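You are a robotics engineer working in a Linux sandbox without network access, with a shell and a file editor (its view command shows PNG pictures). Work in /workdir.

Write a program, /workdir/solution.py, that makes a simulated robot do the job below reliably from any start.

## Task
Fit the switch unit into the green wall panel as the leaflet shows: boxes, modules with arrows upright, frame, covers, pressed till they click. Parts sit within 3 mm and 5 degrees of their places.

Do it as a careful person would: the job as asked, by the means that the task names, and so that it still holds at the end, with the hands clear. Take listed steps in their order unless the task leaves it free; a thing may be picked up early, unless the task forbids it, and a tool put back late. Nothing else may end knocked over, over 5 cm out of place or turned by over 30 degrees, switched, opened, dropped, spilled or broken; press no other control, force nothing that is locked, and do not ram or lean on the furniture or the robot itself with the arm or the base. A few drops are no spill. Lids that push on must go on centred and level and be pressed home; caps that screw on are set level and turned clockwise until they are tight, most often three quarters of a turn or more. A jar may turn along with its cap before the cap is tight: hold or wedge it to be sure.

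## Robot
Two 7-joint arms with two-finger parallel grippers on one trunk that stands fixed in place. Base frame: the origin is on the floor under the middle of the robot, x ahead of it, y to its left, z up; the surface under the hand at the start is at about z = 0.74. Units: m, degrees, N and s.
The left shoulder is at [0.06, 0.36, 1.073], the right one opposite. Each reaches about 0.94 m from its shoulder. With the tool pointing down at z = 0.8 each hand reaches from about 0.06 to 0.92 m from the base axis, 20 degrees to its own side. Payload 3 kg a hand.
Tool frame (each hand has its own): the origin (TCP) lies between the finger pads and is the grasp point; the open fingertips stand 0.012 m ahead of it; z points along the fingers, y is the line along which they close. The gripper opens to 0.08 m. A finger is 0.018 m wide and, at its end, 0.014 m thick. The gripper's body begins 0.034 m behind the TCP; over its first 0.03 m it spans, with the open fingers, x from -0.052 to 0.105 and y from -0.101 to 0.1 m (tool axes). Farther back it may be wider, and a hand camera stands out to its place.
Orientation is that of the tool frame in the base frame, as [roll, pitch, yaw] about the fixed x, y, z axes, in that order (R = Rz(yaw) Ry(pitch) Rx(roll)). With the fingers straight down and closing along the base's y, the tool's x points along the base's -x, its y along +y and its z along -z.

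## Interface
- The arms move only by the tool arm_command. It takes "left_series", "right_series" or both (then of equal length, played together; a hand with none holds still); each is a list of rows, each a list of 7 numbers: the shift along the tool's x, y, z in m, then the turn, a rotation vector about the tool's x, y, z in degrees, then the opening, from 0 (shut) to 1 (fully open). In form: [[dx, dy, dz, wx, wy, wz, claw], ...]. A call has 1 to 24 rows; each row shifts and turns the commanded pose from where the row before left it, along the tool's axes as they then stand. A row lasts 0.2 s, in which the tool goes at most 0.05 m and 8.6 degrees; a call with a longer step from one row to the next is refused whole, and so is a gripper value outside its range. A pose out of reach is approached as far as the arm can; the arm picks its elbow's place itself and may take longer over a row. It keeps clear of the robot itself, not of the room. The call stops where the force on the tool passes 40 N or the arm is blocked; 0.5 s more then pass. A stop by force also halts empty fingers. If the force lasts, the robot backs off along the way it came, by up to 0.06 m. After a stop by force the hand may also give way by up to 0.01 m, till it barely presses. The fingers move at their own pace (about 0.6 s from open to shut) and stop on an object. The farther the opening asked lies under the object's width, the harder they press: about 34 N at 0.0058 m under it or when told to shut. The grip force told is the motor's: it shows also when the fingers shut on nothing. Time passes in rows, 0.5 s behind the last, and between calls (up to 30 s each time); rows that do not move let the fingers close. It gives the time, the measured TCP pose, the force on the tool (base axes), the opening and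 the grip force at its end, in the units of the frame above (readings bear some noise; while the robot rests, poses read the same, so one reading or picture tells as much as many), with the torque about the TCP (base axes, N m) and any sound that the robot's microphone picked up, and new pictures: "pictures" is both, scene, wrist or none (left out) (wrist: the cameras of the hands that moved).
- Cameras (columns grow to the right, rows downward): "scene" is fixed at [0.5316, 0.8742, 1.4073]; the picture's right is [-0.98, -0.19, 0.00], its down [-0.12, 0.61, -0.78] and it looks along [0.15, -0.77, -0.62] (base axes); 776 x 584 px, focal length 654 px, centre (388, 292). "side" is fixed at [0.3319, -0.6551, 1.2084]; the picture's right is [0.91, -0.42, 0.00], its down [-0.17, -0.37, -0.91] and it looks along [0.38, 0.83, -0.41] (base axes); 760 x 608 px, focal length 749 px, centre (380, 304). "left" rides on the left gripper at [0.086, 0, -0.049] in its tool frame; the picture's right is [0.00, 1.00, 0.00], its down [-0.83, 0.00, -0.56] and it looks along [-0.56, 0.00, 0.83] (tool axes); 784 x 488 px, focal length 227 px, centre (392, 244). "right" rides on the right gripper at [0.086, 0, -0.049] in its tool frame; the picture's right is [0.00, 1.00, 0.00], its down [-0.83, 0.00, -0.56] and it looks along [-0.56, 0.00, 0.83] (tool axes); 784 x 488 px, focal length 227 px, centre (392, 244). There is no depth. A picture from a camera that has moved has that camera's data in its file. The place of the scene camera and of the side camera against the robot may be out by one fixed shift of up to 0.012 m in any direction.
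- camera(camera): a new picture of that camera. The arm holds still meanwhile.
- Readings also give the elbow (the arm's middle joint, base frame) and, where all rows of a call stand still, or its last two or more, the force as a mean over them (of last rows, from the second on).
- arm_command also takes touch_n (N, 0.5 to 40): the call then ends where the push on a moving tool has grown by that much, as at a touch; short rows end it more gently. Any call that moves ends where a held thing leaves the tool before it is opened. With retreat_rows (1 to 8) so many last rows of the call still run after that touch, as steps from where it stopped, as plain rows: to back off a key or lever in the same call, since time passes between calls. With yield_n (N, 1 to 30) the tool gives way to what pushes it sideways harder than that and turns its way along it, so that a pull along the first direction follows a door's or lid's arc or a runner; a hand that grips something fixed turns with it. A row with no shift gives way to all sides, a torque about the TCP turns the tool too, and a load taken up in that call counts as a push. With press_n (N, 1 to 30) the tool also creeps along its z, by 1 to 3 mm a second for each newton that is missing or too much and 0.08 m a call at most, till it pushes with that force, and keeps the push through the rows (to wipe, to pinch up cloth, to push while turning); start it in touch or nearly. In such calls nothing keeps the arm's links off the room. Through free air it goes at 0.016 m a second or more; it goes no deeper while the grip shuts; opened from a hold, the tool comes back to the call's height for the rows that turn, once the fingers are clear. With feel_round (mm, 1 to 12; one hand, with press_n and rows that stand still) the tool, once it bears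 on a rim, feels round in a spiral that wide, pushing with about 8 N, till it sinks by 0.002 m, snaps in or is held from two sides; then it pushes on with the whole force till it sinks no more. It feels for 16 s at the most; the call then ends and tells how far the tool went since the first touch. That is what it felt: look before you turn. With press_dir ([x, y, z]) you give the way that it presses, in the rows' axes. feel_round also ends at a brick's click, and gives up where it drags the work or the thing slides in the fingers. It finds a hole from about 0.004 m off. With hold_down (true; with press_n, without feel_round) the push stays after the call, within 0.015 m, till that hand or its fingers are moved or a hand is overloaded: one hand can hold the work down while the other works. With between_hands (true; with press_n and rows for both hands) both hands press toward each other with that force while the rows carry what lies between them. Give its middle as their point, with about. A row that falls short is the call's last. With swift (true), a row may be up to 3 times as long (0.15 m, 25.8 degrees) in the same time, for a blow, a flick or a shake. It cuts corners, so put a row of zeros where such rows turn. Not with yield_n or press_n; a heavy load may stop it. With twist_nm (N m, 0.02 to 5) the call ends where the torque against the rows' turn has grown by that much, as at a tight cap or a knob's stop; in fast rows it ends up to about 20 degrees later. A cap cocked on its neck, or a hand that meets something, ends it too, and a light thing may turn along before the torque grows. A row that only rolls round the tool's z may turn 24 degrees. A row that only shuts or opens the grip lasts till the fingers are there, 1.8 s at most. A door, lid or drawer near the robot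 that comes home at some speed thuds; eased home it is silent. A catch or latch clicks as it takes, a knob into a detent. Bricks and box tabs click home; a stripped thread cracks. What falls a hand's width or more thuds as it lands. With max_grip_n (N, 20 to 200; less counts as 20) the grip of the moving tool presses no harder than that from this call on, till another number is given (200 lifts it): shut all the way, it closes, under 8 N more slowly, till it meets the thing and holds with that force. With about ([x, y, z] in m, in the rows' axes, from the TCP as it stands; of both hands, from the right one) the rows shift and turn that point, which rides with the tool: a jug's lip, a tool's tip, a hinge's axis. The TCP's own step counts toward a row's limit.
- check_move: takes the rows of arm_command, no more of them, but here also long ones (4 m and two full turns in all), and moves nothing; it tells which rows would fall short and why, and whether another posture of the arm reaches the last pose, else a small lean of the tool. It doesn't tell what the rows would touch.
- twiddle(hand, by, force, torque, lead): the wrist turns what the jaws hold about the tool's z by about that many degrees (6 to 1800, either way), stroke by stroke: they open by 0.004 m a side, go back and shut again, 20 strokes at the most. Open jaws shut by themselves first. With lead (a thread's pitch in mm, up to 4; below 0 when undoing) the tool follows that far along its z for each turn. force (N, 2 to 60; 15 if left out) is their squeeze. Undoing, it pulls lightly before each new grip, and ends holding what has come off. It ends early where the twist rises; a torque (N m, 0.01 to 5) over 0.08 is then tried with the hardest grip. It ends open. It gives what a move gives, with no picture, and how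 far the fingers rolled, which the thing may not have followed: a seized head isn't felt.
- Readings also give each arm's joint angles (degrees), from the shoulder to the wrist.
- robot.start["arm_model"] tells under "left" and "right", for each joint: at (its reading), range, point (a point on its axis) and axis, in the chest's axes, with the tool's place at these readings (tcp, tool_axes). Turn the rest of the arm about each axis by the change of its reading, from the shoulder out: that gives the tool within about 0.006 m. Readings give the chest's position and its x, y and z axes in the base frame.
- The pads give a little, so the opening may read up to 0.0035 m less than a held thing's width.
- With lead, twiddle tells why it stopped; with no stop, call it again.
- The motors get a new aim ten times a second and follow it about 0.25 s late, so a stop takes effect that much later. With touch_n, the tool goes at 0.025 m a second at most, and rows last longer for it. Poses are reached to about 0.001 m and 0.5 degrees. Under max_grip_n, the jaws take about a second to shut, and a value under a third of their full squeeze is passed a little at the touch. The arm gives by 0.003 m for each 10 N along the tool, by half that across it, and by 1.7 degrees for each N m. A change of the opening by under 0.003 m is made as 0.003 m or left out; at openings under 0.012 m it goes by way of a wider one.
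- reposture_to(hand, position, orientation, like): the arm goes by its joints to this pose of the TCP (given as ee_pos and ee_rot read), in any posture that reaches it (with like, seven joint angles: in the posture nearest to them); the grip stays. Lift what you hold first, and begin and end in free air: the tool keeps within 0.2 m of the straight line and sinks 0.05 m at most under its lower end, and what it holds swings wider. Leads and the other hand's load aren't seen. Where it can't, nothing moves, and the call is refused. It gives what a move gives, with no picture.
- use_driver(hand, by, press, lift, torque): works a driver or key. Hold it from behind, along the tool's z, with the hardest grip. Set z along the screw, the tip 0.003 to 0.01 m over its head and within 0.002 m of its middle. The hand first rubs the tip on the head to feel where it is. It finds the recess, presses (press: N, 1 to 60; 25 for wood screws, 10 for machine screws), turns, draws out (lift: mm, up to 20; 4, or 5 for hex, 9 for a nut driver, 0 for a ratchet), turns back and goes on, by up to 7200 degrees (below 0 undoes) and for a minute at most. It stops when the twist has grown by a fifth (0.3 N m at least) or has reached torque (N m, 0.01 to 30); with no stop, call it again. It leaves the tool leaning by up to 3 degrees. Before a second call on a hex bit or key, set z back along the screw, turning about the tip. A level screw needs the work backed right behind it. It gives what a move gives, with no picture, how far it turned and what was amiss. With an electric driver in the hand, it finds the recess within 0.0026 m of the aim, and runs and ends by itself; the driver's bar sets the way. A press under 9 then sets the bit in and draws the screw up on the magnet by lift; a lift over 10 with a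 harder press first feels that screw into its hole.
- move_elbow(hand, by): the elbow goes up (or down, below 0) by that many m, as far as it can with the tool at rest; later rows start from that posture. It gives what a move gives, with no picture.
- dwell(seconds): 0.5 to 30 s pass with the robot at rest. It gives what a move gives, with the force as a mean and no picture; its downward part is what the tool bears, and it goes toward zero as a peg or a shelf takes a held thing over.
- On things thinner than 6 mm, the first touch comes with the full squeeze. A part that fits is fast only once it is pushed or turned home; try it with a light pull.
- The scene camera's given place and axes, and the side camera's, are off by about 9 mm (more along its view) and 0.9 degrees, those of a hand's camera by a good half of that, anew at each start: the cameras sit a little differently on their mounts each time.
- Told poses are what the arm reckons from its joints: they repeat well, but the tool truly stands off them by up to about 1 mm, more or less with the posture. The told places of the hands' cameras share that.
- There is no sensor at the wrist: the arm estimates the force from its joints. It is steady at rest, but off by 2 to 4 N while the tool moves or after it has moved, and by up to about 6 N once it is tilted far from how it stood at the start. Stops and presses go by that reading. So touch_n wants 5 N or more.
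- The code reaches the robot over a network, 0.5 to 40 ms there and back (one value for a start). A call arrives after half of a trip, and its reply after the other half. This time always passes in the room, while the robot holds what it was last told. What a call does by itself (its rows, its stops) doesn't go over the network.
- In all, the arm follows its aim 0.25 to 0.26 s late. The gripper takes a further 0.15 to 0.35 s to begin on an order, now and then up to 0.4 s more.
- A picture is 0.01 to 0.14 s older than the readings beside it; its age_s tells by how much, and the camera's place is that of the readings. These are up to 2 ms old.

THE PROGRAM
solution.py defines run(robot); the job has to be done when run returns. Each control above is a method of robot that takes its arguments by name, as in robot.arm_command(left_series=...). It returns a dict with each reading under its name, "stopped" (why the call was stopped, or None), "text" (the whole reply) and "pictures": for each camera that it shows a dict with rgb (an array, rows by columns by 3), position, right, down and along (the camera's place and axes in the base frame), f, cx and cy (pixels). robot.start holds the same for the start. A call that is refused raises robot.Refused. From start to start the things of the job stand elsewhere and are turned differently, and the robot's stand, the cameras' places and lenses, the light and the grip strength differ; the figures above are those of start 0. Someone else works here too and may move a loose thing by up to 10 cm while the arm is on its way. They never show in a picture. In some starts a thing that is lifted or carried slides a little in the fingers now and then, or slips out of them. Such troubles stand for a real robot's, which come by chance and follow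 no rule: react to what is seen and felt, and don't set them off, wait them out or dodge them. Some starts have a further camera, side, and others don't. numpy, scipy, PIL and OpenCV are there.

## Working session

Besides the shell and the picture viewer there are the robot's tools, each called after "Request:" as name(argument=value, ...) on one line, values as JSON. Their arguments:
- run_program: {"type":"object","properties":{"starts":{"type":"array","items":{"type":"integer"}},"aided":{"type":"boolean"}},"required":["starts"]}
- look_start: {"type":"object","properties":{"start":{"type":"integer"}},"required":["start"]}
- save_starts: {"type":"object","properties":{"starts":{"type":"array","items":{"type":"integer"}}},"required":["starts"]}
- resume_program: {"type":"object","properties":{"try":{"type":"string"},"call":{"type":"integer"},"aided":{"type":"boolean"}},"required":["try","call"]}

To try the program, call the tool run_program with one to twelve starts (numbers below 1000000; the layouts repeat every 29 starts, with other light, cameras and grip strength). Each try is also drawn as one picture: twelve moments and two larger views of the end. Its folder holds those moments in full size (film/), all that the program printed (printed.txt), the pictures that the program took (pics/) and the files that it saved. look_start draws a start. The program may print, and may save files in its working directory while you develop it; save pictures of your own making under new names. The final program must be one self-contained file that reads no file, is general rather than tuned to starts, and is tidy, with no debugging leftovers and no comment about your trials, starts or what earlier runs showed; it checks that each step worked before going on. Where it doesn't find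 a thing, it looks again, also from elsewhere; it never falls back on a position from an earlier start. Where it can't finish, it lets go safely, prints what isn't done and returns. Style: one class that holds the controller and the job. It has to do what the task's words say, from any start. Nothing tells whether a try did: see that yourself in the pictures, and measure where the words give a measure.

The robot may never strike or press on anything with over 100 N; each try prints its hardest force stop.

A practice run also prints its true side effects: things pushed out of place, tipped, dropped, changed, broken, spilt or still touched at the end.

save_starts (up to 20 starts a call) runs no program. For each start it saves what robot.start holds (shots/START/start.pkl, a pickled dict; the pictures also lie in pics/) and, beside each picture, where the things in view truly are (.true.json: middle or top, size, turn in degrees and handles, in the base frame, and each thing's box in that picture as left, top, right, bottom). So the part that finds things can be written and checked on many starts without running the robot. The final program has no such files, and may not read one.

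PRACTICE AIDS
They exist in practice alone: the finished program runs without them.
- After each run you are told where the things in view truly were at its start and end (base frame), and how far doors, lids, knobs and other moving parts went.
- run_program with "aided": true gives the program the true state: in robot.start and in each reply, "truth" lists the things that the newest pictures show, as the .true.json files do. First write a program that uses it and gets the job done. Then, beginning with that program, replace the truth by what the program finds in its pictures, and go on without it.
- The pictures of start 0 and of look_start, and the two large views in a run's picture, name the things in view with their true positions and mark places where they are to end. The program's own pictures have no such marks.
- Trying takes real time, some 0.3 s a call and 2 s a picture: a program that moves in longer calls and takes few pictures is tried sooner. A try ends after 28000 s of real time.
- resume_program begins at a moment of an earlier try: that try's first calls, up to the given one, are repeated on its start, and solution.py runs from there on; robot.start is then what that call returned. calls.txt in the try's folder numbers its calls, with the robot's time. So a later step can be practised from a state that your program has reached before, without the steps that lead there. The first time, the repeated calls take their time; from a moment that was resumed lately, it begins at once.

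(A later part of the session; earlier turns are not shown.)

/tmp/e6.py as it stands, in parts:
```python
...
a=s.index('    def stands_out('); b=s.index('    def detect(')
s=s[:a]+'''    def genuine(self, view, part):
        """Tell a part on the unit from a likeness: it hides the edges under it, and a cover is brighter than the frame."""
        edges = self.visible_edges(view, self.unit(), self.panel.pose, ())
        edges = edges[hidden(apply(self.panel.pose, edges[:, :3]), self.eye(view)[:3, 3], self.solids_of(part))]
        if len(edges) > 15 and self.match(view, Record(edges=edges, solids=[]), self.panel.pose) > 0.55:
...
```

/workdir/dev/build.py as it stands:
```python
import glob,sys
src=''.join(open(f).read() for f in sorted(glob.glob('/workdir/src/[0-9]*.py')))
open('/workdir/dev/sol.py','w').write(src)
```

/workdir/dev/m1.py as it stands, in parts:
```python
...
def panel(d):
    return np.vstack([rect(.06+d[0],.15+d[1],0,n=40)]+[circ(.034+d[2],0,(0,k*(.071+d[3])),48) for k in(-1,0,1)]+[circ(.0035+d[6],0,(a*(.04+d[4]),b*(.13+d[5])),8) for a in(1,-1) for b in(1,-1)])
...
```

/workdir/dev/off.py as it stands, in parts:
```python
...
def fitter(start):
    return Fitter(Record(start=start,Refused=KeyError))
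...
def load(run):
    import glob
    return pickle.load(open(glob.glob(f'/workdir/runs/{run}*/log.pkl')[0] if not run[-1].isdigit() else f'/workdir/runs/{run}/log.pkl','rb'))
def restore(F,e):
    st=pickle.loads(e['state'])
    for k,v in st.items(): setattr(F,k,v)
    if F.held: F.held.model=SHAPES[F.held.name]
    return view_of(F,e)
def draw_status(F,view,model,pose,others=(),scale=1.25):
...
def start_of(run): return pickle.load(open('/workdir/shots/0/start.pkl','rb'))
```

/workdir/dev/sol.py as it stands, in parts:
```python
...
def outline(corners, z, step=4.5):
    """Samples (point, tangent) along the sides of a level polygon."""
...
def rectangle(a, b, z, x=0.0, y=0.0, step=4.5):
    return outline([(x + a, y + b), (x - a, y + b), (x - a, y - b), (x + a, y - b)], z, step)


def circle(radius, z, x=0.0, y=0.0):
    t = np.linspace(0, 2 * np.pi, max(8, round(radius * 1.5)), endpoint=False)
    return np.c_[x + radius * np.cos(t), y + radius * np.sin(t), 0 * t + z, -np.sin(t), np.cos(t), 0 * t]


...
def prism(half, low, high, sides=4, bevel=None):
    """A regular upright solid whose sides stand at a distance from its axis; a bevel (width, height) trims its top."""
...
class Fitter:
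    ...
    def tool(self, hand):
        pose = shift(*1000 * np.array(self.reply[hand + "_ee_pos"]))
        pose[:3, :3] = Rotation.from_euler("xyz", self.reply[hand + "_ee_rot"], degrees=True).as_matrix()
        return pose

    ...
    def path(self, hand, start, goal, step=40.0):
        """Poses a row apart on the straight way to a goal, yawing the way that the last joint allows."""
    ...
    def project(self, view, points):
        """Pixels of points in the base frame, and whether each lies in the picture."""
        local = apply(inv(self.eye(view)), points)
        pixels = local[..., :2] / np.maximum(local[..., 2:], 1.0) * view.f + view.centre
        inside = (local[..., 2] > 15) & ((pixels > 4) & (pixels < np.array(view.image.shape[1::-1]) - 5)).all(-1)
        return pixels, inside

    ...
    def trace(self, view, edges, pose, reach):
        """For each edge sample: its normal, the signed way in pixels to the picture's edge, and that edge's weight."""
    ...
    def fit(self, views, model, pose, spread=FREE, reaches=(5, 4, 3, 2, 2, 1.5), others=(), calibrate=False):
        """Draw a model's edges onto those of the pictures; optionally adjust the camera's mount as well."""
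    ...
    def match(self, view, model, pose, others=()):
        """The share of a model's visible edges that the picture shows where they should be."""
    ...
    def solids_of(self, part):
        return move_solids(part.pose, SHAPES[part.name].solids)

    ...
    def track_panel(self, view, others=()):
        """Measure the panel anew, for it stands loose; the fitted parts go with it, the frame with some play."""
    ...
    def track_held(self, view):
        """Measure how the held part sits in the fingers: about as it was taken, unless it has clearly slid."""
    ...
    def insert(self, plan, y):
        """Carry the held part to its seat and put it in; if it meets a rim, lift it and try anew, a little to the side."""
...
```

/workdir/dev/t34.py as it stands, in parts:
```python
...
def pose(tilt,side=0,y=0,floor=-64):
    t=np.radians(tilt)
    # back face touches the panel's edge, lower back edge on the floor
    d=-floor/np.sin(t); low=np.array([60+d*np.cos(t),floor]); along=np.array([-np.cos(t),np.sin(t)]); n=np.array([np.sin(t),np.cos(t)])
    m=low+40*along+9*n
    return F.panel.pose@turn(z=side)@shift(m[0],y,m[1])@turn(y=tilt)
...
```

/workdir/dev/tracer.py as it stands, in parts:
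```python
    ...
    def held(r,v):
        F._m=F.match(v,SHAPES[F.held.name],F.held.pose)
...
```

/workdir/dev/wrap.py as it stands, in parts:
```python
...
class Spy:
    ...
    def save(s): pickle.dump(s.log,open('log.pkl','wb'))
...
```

```bash
cd /workdir && for s in 6008 6011; do echo == $s; awk '/DROPPED/{f=1} f' runs/072_start$s/trace.txt | grep -v "held m\|feel miss" | cut -c1-170 | head -30; done; for s in 6001 6002 6003 6004 6005 6007 6009 6010 6012; do echo == $s; awk '/DROPPED/{f=1} f' runs/072_start$s/trace.txt | grep "confirm\|PLAN\|DROPPED" | cut -c1-110; done
```

```text
== 6008
DROPPED at [68. -1. 37. -0.  0.  0.]
Trying again: let go.
[178 397s]   seat frame None
[181 435s] survey ('right', ['frame'], 0, 250) ['upturned frame 0.82 662,-55,770 y-0 t0', 'socket cover 0.76 767,168,759 y92 t17', 'knob cover 0.69 684,-402,765 y40 t0', 
[181 435s] PLAN frame 0.0 right (180, 35.5) lean 5 cost 7 gape 40 
[183 469s]  confirm True upturned frame 1.12 662.21 -55.72 769.46 yaw -0.2 tilt 0.2
[187 474s]  fetched op 25.5
Trying again: it found no way there; nothing moved.
      call 191 t 483.7 | stopped in row 11 (right hand): the force on the tool changed by as much as was asked; the commanded pose now  []
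[194 490s]   seat frame None
[194 490s] PLAN frame 0.0 right (180, -35.5) lean 0 cost 0 gape 40 
[196 525s]  confirm True upturned frame 1.04 309.34 -48.57 749.33 yaw -90.3 tilt 0.1
[200 530s]  fetched op 25.5
      call 217 t 566.5 | stopped in row 10 (left hand): the force on the tool changed by as much as was asked; the commanded pose now l []
[221 575s] PLAN frame 0.0 left (180, 35.5) lean 0 cost 1 gape 26 
[223 582s]  confirm True frame 1.07 310.75 -48.14 747.89 yaw 90.3 tilt 0.1
[227 587s]  fetched op 13.5
DROPPED at [-19.   2.  41.  -0.  -0. 172.]
Trying again: let go.
[235 633s]   seat frame None
[235 633s] PLAN frame 0.0 left (0, 35.5) lean 0 cost 17 gape 24 
[238 642s]  confirm True frame 0.83 517.95 -47.63 832.93 yaw 170.7 tilt 13.3
[242 646s]  fetched op 13.5
[251 656s]   seat frame ('-0.83 -0.56 -0.28 0.03 -0.03 0.04', 0.77)
== 6011
DROPPED at [115.  -1.  34.  -0.   0.   0.]
Trying again: let go.
[172 379s]   seat frame None
[175 418s] survey ('right', ['frame'], 0, 250) ['frame 0.91 701,-4,768 y-0 t11', 'knob cover 0.83 698,-342,765 y37 t1', 'socket cover 0.81 765,169,763 y-0 t0', 'rocker co
[175 418s] PLAN frame 0.0 right (180, -35.5) lean 20 cost 26 gape 26 
[177 452s]  confirm True frame 1.02 700.90 -4.18 768.77 yaw -0.2 tilt 10.8
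[181 456s]  fetched op 13.299999999999999
DROPPED at [56. -2. 52. -0. -6. -0.]
Trying again: let go.
[189 502s]   seat frame None
[189 502s] PLAN frame 0.0 right (180, -35.5) lean 0 cost 1 gape 40 
[192 540s]  confirm True upturned frame 1.10 725.19 -5.14 769.35 yaw -1.6 tilt 0.1
[196 545s]  fetched op 25.7
Trying again: it found no way there; nothing moved.
      call 200 t 555.3 | stopped in row 11 (right hand): the force on the tool changed by as much as was asked; the commanded pose now  []
[203 562s]   seat frame None
[203 562s] PLAN frame 0.0 right (180, -35.5) lean 0 cost 0 gape 40 
[205 596s]  confirm True upturned frame 1.03 360.66 -1.03 749.45 yaw -89.9 tilt 0.1
[209 601s]  fetched op 25.4
      call 224 t 631.5 | stopped (left hand): the held thing left the tool; the commanded pose is now the measured one []
Trying again: the left hand was stopped: stopped (left hand): the held thing left the tool; the commanded pose is now the measured one.
[229 661s]   seat frame None
[229 661s] PLAN frame 0.0 left (180, -35.5) lean 0 cost 2 gape 26 
[231 666s]  confirm True frame 1.07 359.72 221.68 748.31 yaw 84.7 tilt 0.0
      call 233 t 669.0 | stopped in row 3 (left hand): the force on the tool changed by as much as was asked; the commanded pose now li []
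[235 671s]  fetched op 13.299999999999999
[244 684s]   seat frame ('0.26 0.19 -0.13 -0.08 0.01 -0.07', 0.88)
== 6001
DROPPED at [114.  -0.  34.  -0.   0.  -0.]
[183 392s] PLAN frame 0.0 left (180, 35.5) lean 0 cost 6 gape 26 
[186 400s]  confirm True frame 1.01 765.24 50.22 769.26 yaw -0.6 tilt 0.0
DROPPED at [91. -0. 34.  0. -0. -0.]
[201 484s] PLAN frame 0.0 left (180, 35.5) lean 15 cost 30 gape 26 
[203 517s]  confirm False frame 0.00 752.73 53.69 772.35 yaw -1.7 tilt 10.2
[208 541s] PLAN frame 0.0 left (180, 35.5) lean 15 cost 45 gape 26 
[210 575s]  confirm False frame 0.00 752.30 53.34 772.27 yaw -1.7 tilt 10.0
[215 594s] PLAN frame 0.0 left (180, 35.5) lean 15 cost 65 gape 26 
[217 628s]  confirm True frame 0.94 752.32 46.76 768.77 yaw -0.8 tilt 10.7
[231 715s] PLAN frame 0.0 left (180, 35.5) lean 20 cost 61 gape 26 
[233 749s]  confirm True frame 0.91 750.79 57.73 768.49 yaw -0.1 tilt 10.7
[247 831s] PLAN frame 0.0 left (180, -35.5) lean 10 cost 25 gape 26 
[249 866s]  confirm True frame 0.93 759.26 70.29 766.38 yaw -0.5 tilt 7.3
== 6002
DROPPED at [92. -1. 35.  0.  0.  0.]
[190 430s] PLAN frame 0.0 right (180, -35.5) lean 20 cost 27 gape 26 
[192 463s]  confirm False frame 0.00 701.92 -9.51 769.36 yaw -0.2 tilt 10.4
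[197 484s] PLAN frame 0.0 right (180, 35.5) lean 15 cost 30 gape 26 
[199 518s]  confirm True frame 1.03 701.52 -6.42 767.91 yaw -1.0 tilt 10.4
DROPPED at [45. -2. 52. -0. -4. -0.]
[214 607s] PLAN frame 0.0 right (0, -35.5) lean 30 cost 42 gape 36 
[217 645s]  confirm True frame 1.03 693.33 1.89 794.33 yaw -0.3 tilt 46.3
== 6003
DROPPED at [35. -1. 39.  0.  0.  0.]
[192 400s] PLAN frame 0.0 left (0, -35.5) lean 0 cost 14 gape 26 
[194 404s]  confirm False frame 0.00 687.07 150.38 835.25 yaw 0.5 tilt 13.7
[209 536s] PLAN frame 0.0 left (0, 35.5) lean 0 cost 13 gape 26 
[212 574s]  confirm True frame 0.99 692.70 149.65 833.50 yaw 0.3 tilt 18.8
DROPPED at [21. -1. 38.  0.  9. -0.]
[223 618s] PLAN frame 0.0 left (180, -35.5) lean 15 cost 42 gape 24 
[226 627s]  confirm True frame 0.81 673.32 150.10 835.36 yaw 0.3 tilt 13.1
== 6004
DROPPED at [35.  0. 38. -0. -0.  0.]
[180 418s] PLAN frame 0.0 right (180, -35.5) lean 5 cost 11 gape 26 
[182 452s]  confirm True frame 1.13 658.03 -10.85 769.74 yaw 5.2 tilt 1.9
DROPPED at [33. -3. 39.  1. -0.  2.]
[197 542s] PLAN frame 0.0 right (180, -35.5) lean 20 cost 28 gape 26 
[199 576s]  confirm True frame 1.06 650.30 -9.60 768.21 yaw 0.7 tilt 10.6
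== 6005
DROPPED at [93. -1. 35. -0.  0. -0.]
[188 436s] PLAN frame 0.0 right (180, -35.5) lean 5 cost 8 gape 26 
[190 470s]  confirm True frame 1.11 711.69 6.69 769.33 yaw -2.2 tilt 0.1
DROPPED at [23.  1. 39.  0.  0. -1.]
[202 521s] PLAN frame 0.0 right (0, 35.5) lean 5 cost 28 gape 24 
[204 525s]  confirm True frame 0.91 623.51 -1.35 834.73 yaw -4.3 tilt 13.3
== 6007
DROPPED at [115.  -1.  34.   0.   0.  -0.]
[172 375s] PLAN frame 0.0 right (180, -35.5) lean 5 cost 7 gape 26 
[175 384s]  confirm True frame 1.08 713.97 -0.59 769.00 yaw 0.5 tilt 0.0
DROPPED at [46. -0. 37. -0.  0.  0.]
[190 474s] PLAN frame 0.0 right (180, -35.5) lean 45 cost 82 gape 36 spot
[192 508s]  confirm True frame 0.99 685.21 2.43 791.55 yaw 0.5 tilt 59.8
[200 522s] PLAN frame 0.0 right (180, -35.5) lean 0 cost 0 gape 26 
[202 525s]  confirm True frame 0.93 357.10 -56.54 749.60 yaw 0.6 tilt 0.1
== 6009
DROPPED at [47. -1. 39. -0. -0.  0.]
[180 408s] PLAN frame 0.0 left (180, -35.5) lean 10 cost 18 gape 26 
[182 442s]  confirm False frame 0.00 750.58 145.00 763.70 yaw -0.2 tilt 0.9
[187 462s] PLAN frame 0.0 left (180, 35.5) lean 20 cost 28 gape 26 
[189 495s]  confirm True frame 0.99 750.65 148.02 768.91 yaw -0.2 tilt 10.9
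DROPPED at [55. -1. 53.  0. -6.  0.]
[201 546s] PLAN frame 0.0 left (180, 35.5) lean 0 cost 5 gape 40 
[204 584s]  confirm True upturned frame 1.13 775.10 146.92 769.66 yaw -2.7 tilt 0.3
[229 635s] PLAN frame 0.0 right (0, -35.5) lean 0 cost 2 gape 26 
[231 646s]  confirm True frame 0.92 411.25 149.28 748.49 yaw 89.6 tilt 0.2
== 6010
DROPPED at [70. -1. 37.  0.  0. -0.]
[181 422s] PLAN frame 0.0 left (180, 35.5) lean 60 cost 111 gape 36 spot
[183 456s]  confirm True frame 1.06 728.97 46.39 793.37 yaw 0.3 tilt 71.0
[191 470s] PLAN frame 0.0 left (180, 35.5) lean 0 cost 0 gape 26 
[193 473s]  confirm True frame 1.13 407.84 103.44 749.68 yaw 0.5 tilt 0.1
DROPPED at [-104.   23.   28.   -0.   -0.    0.]
[205 521s] PLAN frame 0.0 left (0, 35.5) lean 0 cost 19 gape 26 
[207 525s]  confirm True frame 1.09 541.61 69.44 756.75 yaw 1.3 tilt 9.8
== 6012
DROPPED at [92. -0. 36. -0.  0.  0.]
[186 430s] PLAN frame 0.0 left (180, -35.5) lean 0 cost 23 gape 26 
[188 464s]  confirm True frame 1.11 752.61 49.46 770.30 yaw 5.2 tilt 2.9
DROPPED at [69.  0. 36.  2.  0.  3.]
[200 514s] PLAN frame 0.0 left (180, 35.5) lean 5 cost 8 gape 40 
[203 552s]  confirm True upturned frame 1.12 770.03 50.58 768.45 yaw 3.1 tilt 0.2
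[228 603s] PLAN frame 0.0 right (0, 35.5) lean 0 cost 2 gape 26 
[230 610s]  confirm True frame 1.03 409.41 50.34 748.54 yaw 90.6 tilt 0.1
```

```bash
cd /workdir && cat > dev/t36.py <<'EOF'
import pickle,sys,glob,numpy as np
sys.path.insert(0,'/workdir/dev')
np.set_printoptions(precision=2,suppress=True,linewidth=170)
L=pickle.load(open(f'/workdir/runs/{sys.argv[1]}/log.pkl','rb'))
for e in L:
    if not int(sys.argv[2])<=e['call']<=int(sys.argv[3]): continue
    T=e['truth'] or []; P=[t for t in T if 'panel' in t['name']]
    if not P: continue
    c=np.array(P[0]['centre'])*1000
    print(e['call'],e['tag'],'panel',c,P[0]['yaw'])
    for t in T:
        d=np.array(t['centre'])*1000-c
        if ('box' in t['name'] or 'module' in t['name']) and abs(d[0])<20 and abs(d[1])<90: print('      ',t['name'],d,t['yaw'],t['tilt'],t['foot_top_z'])
EOF
python3 dev/t36.py 072_start6006 125 190; sed -n 150,182p runs/072_start6006/calls.txt | tr '\n' ';'; grep -n "call 162" runs/072_start6006/trace.txt
```

```text
129 insert panel [651.   0. 784.] -90.0
       orange cavity box [  0. -71.  10.] -121.0 0 [0.771, 0.817]
       orange cavity box [ 0.  0. 10.] -114.0 0 [0.771, 0.817]
       orange cavity box [ 0. 71. 10.] -89.0 0 [0.771, 0.817]
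       black switch module [ 1. 71. 32.] -90.0 0 [0.796, 0.837]
       blue dimmer module [ 0.  0. 27.] -90.0 0 [0.791, 0.831]
138 release panel [651.   0. 784.] -90.0
       orange cavity box [  0. -71.  10.] -121.0 0 [0.771, 0.817]
       orange cavity box [ 0.  0. 10.] -114.0 0 [0.771, 0.817]
       orange cavity box [ 1. 71. 10.] -90.0 0 [0.771, 0.817]
       black switch module [ 1. 71. 27.] -90.0 0 [0.791, 0.831]
       blue dimmer module [ 0.  0. 27.] -90.0 0 [0.791, 0.831]
141 fetch panel [651.   0. 784.] -90.0
       orange cavity box [  0. -71.  10.] -121.0 0 [0.771, 0.817]
       orange cavity box [ 0.  0. 10.] -114.0 0 [0.771, 0.817]
       orange cavity box [ 1. 71. 10.] -90.0 0 [0.771, 0.817]
       black switch module [ 1. 71. 27.] -90.0 0 [0.791, 0.831]
       blue dimmer module [ 0.  0. 27.] -90.0 0 [0.791, 0.831]
147 insert panel [651.   0. 784.] -90.0
       orange cavity box [  0. -71.  10.] -121.0 0 [0.771, 0.817]
       orange cavity box [ 0.  0. 10.] -114.0 0 [0.771, 0.817]
       orange cavity box [ 1. 71. 10.] -90.0 0 [0.771, 0.817]
       black switch module [ 1. 71. 27.] -90.0 0 [0.791, 0.831]
       blue dimmer module [ 0.  0. 27.] -90.0 0 [0.791, 0.831]
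       red socket module [  1. -71.  69.] -90.0 0 [0.833, 0.874]
148 insert panel [651.   0. 784.] -90.0
       orange cavity box [  0. -71.  10.] -121.0 0 [0.771, 0.817]
       orange cavity box [ 0.  0. 10.] -114.0 0 [0.771, 0.817]
       orange cavity box [ 1. 71. 10.] -90.0 0 [0.771, 0.817]
       black switch module [ 1. 71. 27.] -90.0 0 [0.791, 0.831]
       blue dimmer module [ 0.  0. 27.] -90.0 0 [0.791, 0.831]
       red socket module [  2. -71.  58.] -90.0 0 [0.822, 0.862]
154 insert panel [651.   0. 784.] -90.0
       orange cavity box [  0. -71.  10.] -121.0 0 [0.771, 0.817]
       orange cavity box [ 0.  0. 10.] -114.0 0 [0.771, 0.817]
       orange cavity box [ 1. 71. 10.] -90.0 0 [0.771, 0.817]
       black switch module [ 1. 71. 27.] -90.0 0 [0.791, 0.831]
       blue dimmer module [ 0.  0. 27.] -90.0 0 [0.791, 0.831]
       red socket module [  2. -71.  32.] -90.0 0 [0.796, 0.837]
165 release panel [651.   0. 784.] -90.0
       orange cavity box [  0. -71.  10.] -121.0 0 [0.771, 0.817]
       orange cavity box [ 0.  0. 10.] -114.0 0 [0.771, 0.817]
       orange cavity box [ 1. 71. 10.] -90.0 0 [0.771, 0.817]
       black switch module [ 1. 71. 27.] -90.0 0 [0.791, 0.831]
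       blue dimmer module [ 0.  0. 27.] -90.0 0 [0.791, 0.831]
       red socket module [  3. -70.  26.] -90.0 0 [0.79, 0.83]
181 press panel [652.   0. 784.] -90.0
       orange cavity box [ -1. -71.  10.] -121.0 0 [0.771, 0.817]
       orange cavity box [ 0.  0. 10.] -114.0 0 [0.771, 0.817]
       orange cavity box [ 0. 71. 10.] -89.0 0 [0.771, 0.817]
       black switch module [ 0. 71. 27.] -90.0 0 [0.791, 0.831]
       blue dimmer module [ 0.  0. 27.] -90.0 0 [0.791, 0.831]
       red socket module [  1. -73.  26.] -90.0 0 [0.79, 0.83]
186  panel [652.   0. 784.] -90.0
       orange cavity box [ -1. -71.  10.] -121.0 0 [0.771, 0.817]
       orange cavity box [ 0.  0. 10.] -114.0 0 [0.771, 0.817]
       orange cavity box [ 0. 71. 10.] -89.0 0 [0.771, 0.817]
       black switch module [ 0. 71. 27.] -90.0 0 [0.791, 0.831]
       blue dimmer module [ 0.  0. 27.] -90.0 0 [0.791, 0.831]
       red socket module [  1. -73.  26.] -90.0 0 [0.79, 0.83]
188  panel [652.   0. 784.] -90.0
       orange cavity box [ -1. -71.  10.] -121.0 0 [0.771, 0.817]
       orange cavity box [ 0.  0. 10.] -114.0 0 [0.771, 0.817]
       orange cavity box [ 0. 71. 10.] -89.0 0 [0.771, 0.817]
       black switch module [ 0. 71. 27.] -90.0 0 [0.791, 0.831]
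       blue dimmer module [ 0.  0. 27.] -90.0 0 [0.791, 0.831]
       red socket module [  1. -73.  26.] -90.0 0 [0.79, 0.83]
190  panel [652.   0. 784.] -90.0
       orange cavity box [ -1. -71.  10.] -121.0 0 [0.771, 0.817]
       orange cavity box [ 0.  0. 10.] -114.0 0 [0.771, 0.817]
       orange cavity box [ 0. 71. 10.] -89.0 0 [0.771, 0.817]
       black switch module [ 0. 71. 27.] -90.0 0 [0.791, 0.831]
       blue dimmer module [ 0.  0. 27.] -90.0 0 [0.791, 0.831]
       red socket module [  1. -73.  26.] -90.0 0 [0.79, 0.83]
150 318.4 s arm_command;151 319.1 s arm_command;152 319.8 s arm_command;153 321.6 s arm_command;154 322.5 s arm_command;155 323.5 s arm_command;156 324.7 s arm_command;157 325.5 s arm_command;158 326.2 s arm_command;159 326.9 s arm_command;160 327.6 s arm_command;161 328.4 s arm_command;162 329.4 s arm_command;163 330.1 s arm_command;164 331.5 s arm_command;165 333.0 s arm_command;166 334.9 s arm_command;167 336.0 s arm_command;168 337.1 s arm_command;169 337.9 s arm_command;170 338.6 s arm_command;171 339.3 s arm_command;172 340.4 s arm_command;173 341.2 s arm_command;174 341.9 s arm_command;175 342.6 s arm_command;176 343.4 s arm_command;177 344.1 s arm_command;178 344.8 s arm_command;179 345.5 s arm_command;180 346.3 s arm_command;181 348.0 s arm_command;182 349.7 s arm_command;82:      call 162 t 329.4 | stopped in row 1 (right hand): the force on the tool passed its limit at 41 N (the readings are from after the []
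```

```bash
cd /workdir && cat > dev/t37.py <<'EOF'
import pickle,sys,glob,re,os,numpy as np
sys.path.insert(0,'/workdir/dev')
from scipy.spatial.transform import Rotation as R
np.set_printoptions(precision=2,suppress=True,linewidth=170)
rows=[]
for d in sorted(glob.glob('/workdir/runs/0[3-9]*')):
    if not (os.path.exists(d+'/log.pkl') and os.path.exists(d+'/trace.txt')): continue
    est={}
    for l in open(d+'/trace.txt'):
        m=re.match(r'\[(\d+) \d+s\]\s+held m(\S+) in tool (\S+) (\S+) (\S+) \| on panel (\S+) (\S+) (\S+) ',l)
        if m: est[int(m[1])]=np.array([float(m[i]) for i in (6,7,8,3,4,5)])
    try: L=pickle.load(open(d+'/log.pkl','rb'))
    except Exception: continue
    for e in L:
        if e['call'] not in est or not e['truth']: continue
        st=pickle.loads(e['state']); h=st['held']
        if not h or 'module' not in h.name or h.name.startswith(('up','fall')) or not 5<est[e['call']][2]<10: continue
        T=e['truth']; P=[t for t in T if 'panel' in t['name']]; M=[t for t in T if h.name in t['name']]
        if not(P and M): continue
        off=(np.array(M[0]['centre'])-P[0]['centre'])*1000
        yaw=np.radians(P[0]['yaw']+90); off[:2]=np.array([[np.cos(yaw),np.sin(yaw)],[-np.sin(yaw),np.cos(yaw)]])@off[:2]
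        err=off[:2]-est[e['call']][:2]; ez=off[2]-27+2.2-est[e['call']][2]
        Rt=R.from_euler('xyz',e['read'][e['hand']+'_ee_rot'],degrees=True).as_matrix()
        x=Rt[:2,0]/np.linalg.norm(Rt[:2,0]); y=Rt[:2,1]
        rows.append((err@x,err@y,ez,np.degrees(np.arctan2(x[1],x[0])),np.degrees(np.arcsin(Rt[2,0])),est[e['call']][1],est[e['call']][5],int(d.split('start')[-1]),int(d.split('/')[-1][:3])))
A=np.array(rows); np.save('/workdir/dev/bias.npy',A)
print(len(A),'mean',A[:,:3].mean(0),'sd',A[:,:3].std(0))
for k in (0,90,180,-90):
    s=abs((A[:,3]-k+180)%360-180)<30; print('cam dir',k,s.sum(),A[s,:3].mean(0),A[s,:3].std(0))
for k in (-71,0,71):
    s=abs(A[:,5]-k)<10; print('hole',k,s.sum(),A[s,:3].mean(0),A[s,:3].std(0))
print(A[np.argsort(-np.hypot(A[:,0],A[:,1]))[:10]])
EOF
timeout 550 python3 dev/t37.py
```

```text
98 mean [ 1.09 -0.13  0.1 ] sd [0.55 0.58 0.34]
cam dir 0 31 [ 1.44 -0.11  0.16] [0.54 0.62 0.32]
cam dir 90 9 [ 0.89  0.46 -0.  ] [0.45 0.19 0.3 ]
cam dir 180 24 [ 0.75 -0.44  0.22] [0.36 0.56 0.37]
cam dir -90 34 [ 1.06 -0.09 -0.02] [0.51 0.47 0.31]
hole -71 33 [ 1.15 -0.14  0.09] [0.52 0.58 0.32]
hole 0 32 [ 0.98 -0.11  0.04] [0.56 0.37 0.31]
hole 71 33 [ 1.13 -0.14  0.16] [0.56 0.73 0.38]
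[[   3.03    0.11    0.73    0.7   -30.9    -0.92   14.57 3005.     38.  ]
 [   2.65   -0.93    0.25    0.3    -0.7   -70.94   13.54 3002.     38.  ]
 [   2.1     1.13    1.06    0.4     0.6    71.12   13.8  3001.     38.  ]
 [   1.36   -1.93    0.05   -0.2   -20.2   -71.93   15.03 6009.     72.  ]
 [   2.05   -1.15    0.06    0.2    -0.9   -72.16   13.85 6006.     72.  ]
 [   1.96   -0.6     0.27  -89.6    -0.7   -71.04   13.17 6005.     72.  ]
 [   1.95   -0.03   -0.23   -0.3    -0.6    70.98   14.14 4020.     41.  ]
 [   1.89   -0.47    0.4   -90.     -0.6    71.89   13.94 4022.     41.  ]
 [   1.91   -0.38    0.38   -0.2    -0.4   -71.37   14.03 3005.     38.  ]
 [   1.89    0.32    0.28  -90.3    -1.5    70.89   13.39 4038.     45.  ]]
```

```bash
cd /workdir && cat > dev/t38.py <<'EOF'
import pickle,sys,glob,re,os,numpy as np
sys.path.insert(0,'/workdir/dev')
from scipy.spatial.transform import Rotation as R
np.set_printoptions(precision=2,suppress=True,linewidth=170)
rows={}; keep=[]
for d in sorted(glob.glob('/workdir/runs/0[3-9]*')):
    if not (os.path.exists(d+'/log.pkl') and os.path.exists(d+'/trace.txt')): continue
    est={}
    for l in open(d+'/trace.txt'):
        m=re.match(r'\[(\d+) \d+s\]\s+held m(\S+) in tool (\S+) (\S+) (\S+) \| on panel (\S+) (\S+) (\S+) .*panel m\S+ (\S+) (\S+) (\S+)',l)
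        if m: est[int(m[1])]=np.array([float(m[i]) for i in (6,7,8,9,10,11)])
    try: L=pickle.load(open(d+'/log.pkl','rb'))
    except Exception: continue
    for e in L:
        if e['call'] not in est or not e['truth']: continue
        st=pickle.loads(e['state']); h=st['held']; E=est[e['call']]
        if not h or h.name.startswith(('up','fall')): continue
        T=e['truth']; P=[t for t in T if 'panel' in t['name']]; M=[t for t in T if h.name in t['name']]
        if not(P and M): continue
        M=max(M,key=lambda t:t['centre'][2])
        if M['tilt']>2: continue
        off=(np.array(M['centre'])-P[0]['centre'])*1000
        yaw=np.radians(P[0]['yaw']+90); off[:2]=np.array([[np.cos(yaw),np.sin(yaw)],[-np.sin(yaw),np.cos(yaw)]])@off[:2]
        err=off[:2]-E[:2]; perr=np.array(P[0]['centre'][:2])*1000-E[3:5]
        if np.hypot(*err)>6: continue
        Rt=R.from_euler('xyz',e['read'][e['hand']+'_ee_rot'],degrees=True).as_matrix()
        x=Rt[:2,0]/np.linalg.norm(Rt[:2,0]); y=Rt[:2,1]
        fam=h.name.split()[-1]; hb=int(np.digitize(E[2],{'module':[15,38],'box':[56],'cover':[30,38],'frame':[37]}[fam]))
        rows.setdefault((fam,hb),[]).append((err@x,err@y,perr@x,816-E[5],(err+perr)@x,E[2]))
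        if fam=='module' and hb==0 or fam=='cover' and hb==0: keep.append(dict(e,run=d))
for k in sorted(rows):
    A=np.array(rows[k]); print(k,len(A),'rel x,y | panel x,z | part x | h',A.mean(0),'sd',A.std(0))
pickle.dump(keep,open('/workdir/dev/near.pkl','wb'))
EOF
timeout 570 python3 dev/t38.py
```

```text
('box', 0) 97 rel x,y | panel x,z | part x | h [-0.19 -0.03 -0.   -0.39 -0.19 50.86] sd [0.33 0.29 0.43 0.65 0.47 0.46]
('box', 1) 96 rel x,y | panel x,z | part x | h [-0.12 -0.03  0.03 -0.34 -0.1  63.11] sd [0.4  0.38 0.43 0.67 0.53 1.05]
('cover', 0) 103 rel x,y | panel x,z | part x | h [-0.05  0.07 -0.04 -0.34 -0.09 27.08] sd [0.69 0.57 0.63 0.52 0.67 0.34]
('cover', 1) 106 rel x,y | panel x,z | part x | h [-0.02  0.03 -0.04 -0.33 -0.06 33.19] sd [0.81 0.61 0.64 0.53 0.77 0.95]
('cover', 2) 70 rel x,y | panel x,z | part x | h [ 0.1  -0.02 -0.1  -0.32 -0.   44.07] sd [0.7  0.58 0.65 0.53 0.69 1.63]
('frame', 0) 38 rel x,y | panel x,z | part x | h [ 0.02  0.05 -0.04 -0.56 -0.01 32.1 ] sd [0.54 0.66 0.49 0.57 0.58 3.59]
('frame', 1) 31 rel x,y | panel x,z | part x | h [ 0.12  0.09 -0.09 -0.43  0.03 40.04] sd [0.45 0.7  0.54 0.57 0.53 0.89]
('module', 0) 98 rel x,y | panel x,z | part x | h [ 1.09 -0.13  0.01 -0.7   1.1   7.1 ] sd [0.55 0.58 0.57 0.5  0.6  0.44]
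('module', 1) 101 rel x,y | panel x,z | part x | h [ 0.87 -0.13  0.05 -0.59  0.92 33.3 ] sd [0.61 0.51 0.52 0.54 0.61 0.6 ]
('module', 2) 94 rel x,y | panel x,z | part x | h [ 0.94 -0.09  0.07 -0.51  1.01 44.39] sd [0.58 0.51 0.54 0.54 0.61 1.58]
```

```bash
cd /workdir && cat > dev/t39.py <<'EOF'
from off import *
N=[e for e in pickle.load(open('/workdir/dev/near.pkl','rb')) if 'module' in pickle.loads(e['state'])['held'].name]
F=fitter(start_of(0)); ims=[]
for e in [e for e in N if '6006' in e['run']]+[e for e in N if '3002' in e['run']][:3]:
    v=restore(F,e); F.hand=e['hand']; F.track_held(v); p=F.held
    im=draw_status(F,v,p.model,p.pose,(),4)
    c=F.project(v,p.pose[None,:3,3])[0][0]*4; x,y=int(c[0]),int(c[1])
    ims.append(cv2.resize(im[max(y-380,0):max(y-380,0)+560,x-400:x+400],None,fx=.8,fy=.8,interpolation=cv2.INTER_AREA))
cv2.imwrite('/workdir/view/a.png',np.vstack([np.hstack(ims[i:i+2]) for i in range(0,len(ims)-1,2)]))
EOF
cd dev && python3 t39.py
```

```text
Traceback (most recent call last):
  File "/workdir/dev/t39.py", line 5, in <module>
    v=restore(F,e); F.hand=e['hand']; F.track_held(v); p=F.held
                                      ~~~~~~~~~~~~^^^
  File "/workdir/dev/sol.py", line 1128, in track_held
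    match, pose = self.lock_on(view, model, view.tool @ inv(part.taken), (3, 3, 3, 0.6, 0.6, 0.6))
                                                            ^^^^^^^^^^
AttributeError: 'types.SimpleNamespace' object has no attribute 'taken'
```

View /workdir/view/a.png

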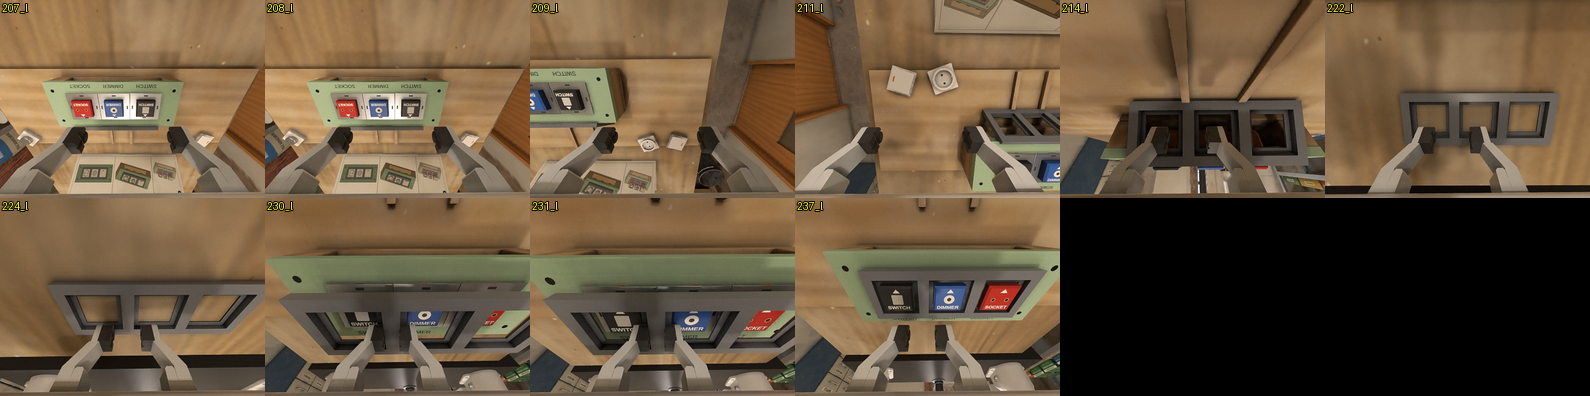

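```bash
cd /workdir/dev && sed -i "s/F.hand=e\['hand'\]; F.track_held(v)/F.hand=e['hand']; F.held.taken=getattr(F.held,'taken',F.held.grasp); F.track_held(v)/" t39.py && python3 t39.py && echo drawn
```

```text
drawn
```

View /workdir/view/a.png

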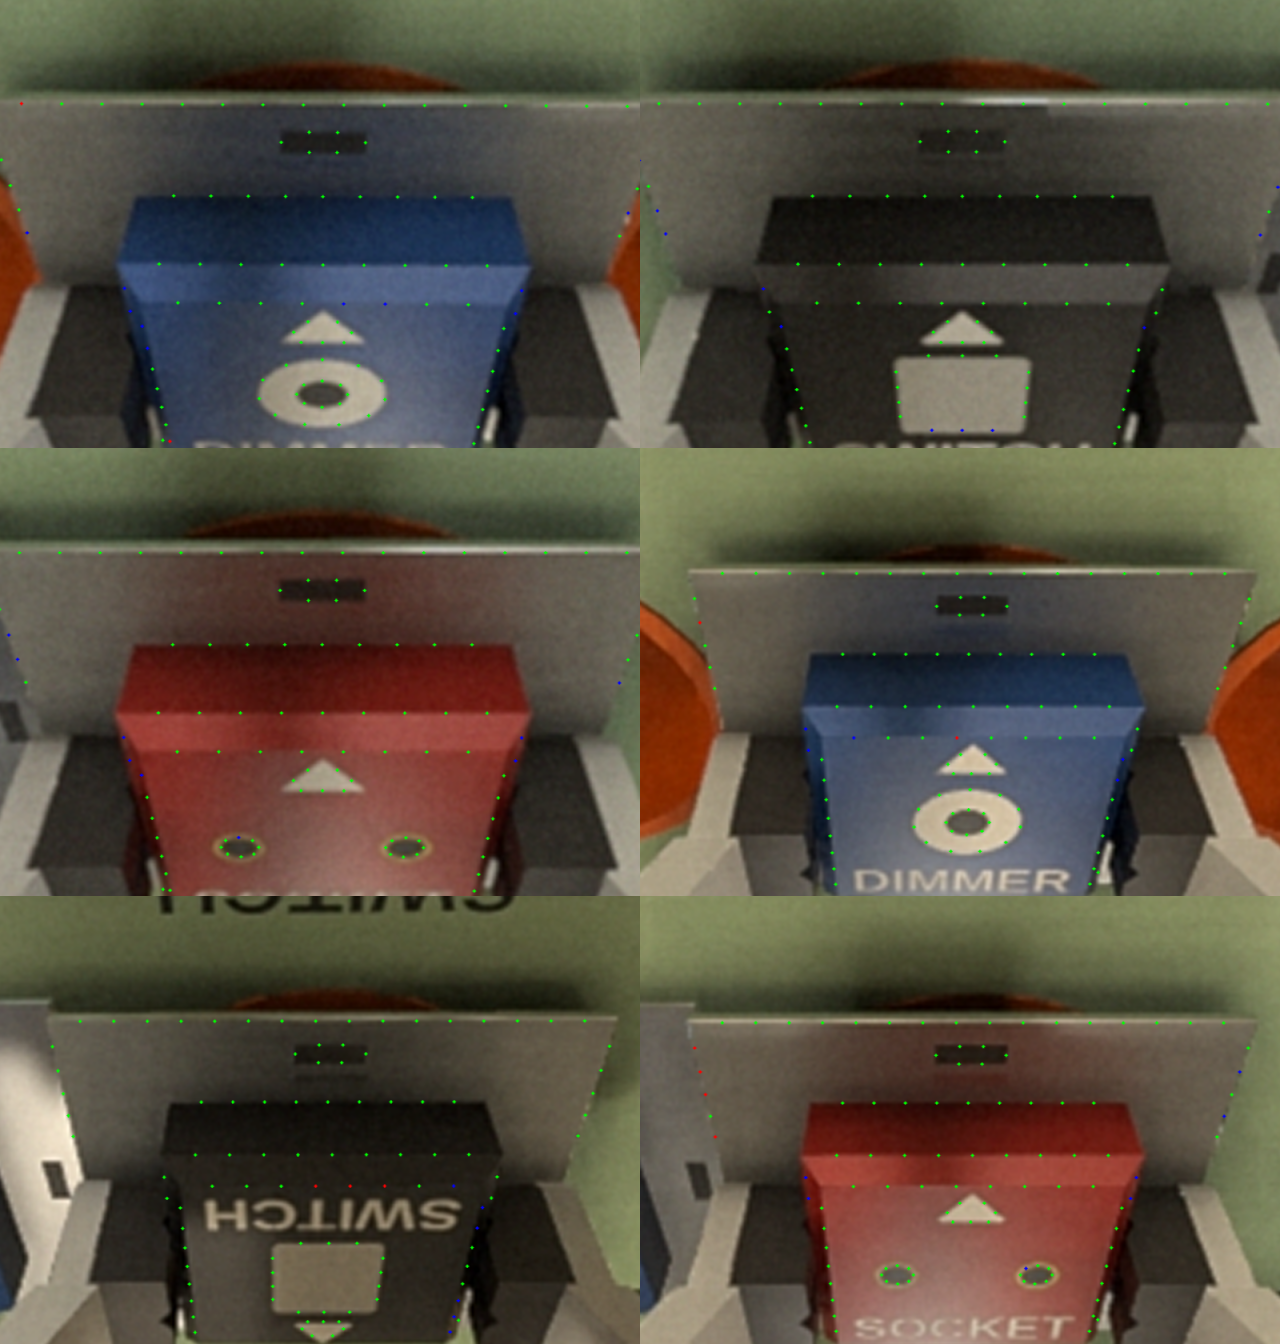

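```bash
cd /workdir && cat > dev/t40.py <<'EOF'
from off import *
import sol
from multiprocessing import Pool
N=[e for e in pickle.load(open('/workdir/dev/near.pkl','rb')) if 'module' in pickle.loads(e['state'])['held'].name]
def model(name,plate,bez,top,slot,h1,h2,s):
    prints={'switch':[rectangle(8.3*s,7.4*s,h2,x=1.0)],'dimmer':[circle(7.4*s,h2,x=1.1),circle(2.95*s,h2,x=1.1)],'socket':[circle(2.2,h2,y=9.6*s),circle(2.2,h2,y=-9.6*s)]}[name.split()[0]]
    slots=[rectangle(1.5,4.5,0,x=k*slot) for k in(1,-1)]+[rectangle(4.5,1.5,0,y=k*slot) for k in(1,-1)]
    edges=[rectangle(plate,plate,0),rectangle(bez,bez,0),rectangle(bez,bez,h1),*slots,rectangle(top,top,h2),outline([(17.7*s,0),(11.9*s,4.6*s),(11.9*s,-4.6*s)],h2,3),*prints]
    return Record(edges=np.vstack(edges),solids=[prism(plate,-1.5,0),prism(bez,0,h2,bevel=(bez-top,h2-h1)),prism(27,-28,-1.5,8)])
V=[(35.2,21.2,19,29.8,9,12,1),(35,21,19,29.8,9,12,1),(35,21,19,30,9,12,1),(35,21,18.8,29.5,9,12,.99),(34.8,21,18.8,29.5,9,12,.99),(35,21,18.5,29.5,9,12,.99),(34.85,21,18.8,29.5,8.9,11.9,.99)]
def one(e):
    F=fitter(start_of(0)); v=restore(F,e); F.hand=e['hand']; F.held.taken=getattr(F.held,'taken',F.held.grasp)
    try: F.track_held(v); F.track_panel(v,F.solids_of(F.held))
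    except Trouble: return None
    T=e['truth']; P=[t for t in T if 'panel' in t['name']][0]; M=[t for t in T if F.held.name in t['name']][0]
    off=(np.array(M['centre'])-P['centre'])*1000; x=v.tool[:2,0]/norm(v.tool[:2,0]); out=[]
    for k in V:
        m=model(F.held.name,*k); p=F.fit([v],m,F.held.pose,(3,3,3,.6,.6,.6),(3,2,2,1.5,1.5,1.5)); d=p[:3,3]-F.panel.pose[:3,3]
        out.append(((off-d)[:2]@x,(off-d)[:2]@v.tool[:2,1],d[2]-(off[2]-27),F.match(v,m,p),(inv(v.tool)@p)[2,3]))
    return out
A=np.array([r for r in Pool(4).map(one,N) if r])
for i,k in enumerate(V): print(k,'x y seat match toolz',A[:,i].mean(0).round(3),A[:,i].std(0))
EOF
cd dev && nproc && OMP_NUM_THREADS=1 timeout 560 python3 t40.py
```

```text
2
(35.2, 21.2, 19, 29.8, 9, 12, 1) x y seat match toolz [ 1.02 -0.1   2.08  0.86 14.12] [0.58 0.62 0.33 0.04 1.69]
(35, 21, 19, 29.8, 9, 12, 1) x y seat match toolz [ 0.59 -0.09  2.32  0.83 13.88] [0.61 0.62 0.33 0.04 1.68]
(35, 21, 19, 30, 9, 12, 1) x y seat match toolz [ 0.61 -0.09  2.31  0.82 13.89] [0.61 0.62 0.34 0.04 1.68]
(35, 21, 18.8, 29.5, 9, 12, 0.99) x y seat match toolz [ 0.51 -0.09  2.39  0.86 13.8 ] [0.59 0.62 0.32 0.04 1.67]
(34.8, 21, 18.8, 29.5, 9, 12, 0.99) x y seat match toolz [ 0.22 -0.07  2.57  0.85 13.62] [0.64 0.63 0.34 0.04 1.67]
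(35, 21, 18.5, 29.5, 9, 12, 0.99) x y seat match toolz [ 0.24 -0.09  2.64  0.87 13.55] [0.6  0.62 0.33 0.04 1.68]
(34.85, 21, 18.8, 29.5, 8.9, 11.9, 0.99) x y seat match toolz [ 0.21 -0.09  2.65  0.86 13.54] [0.59 0.61 0.33 0.04 1.67]
```

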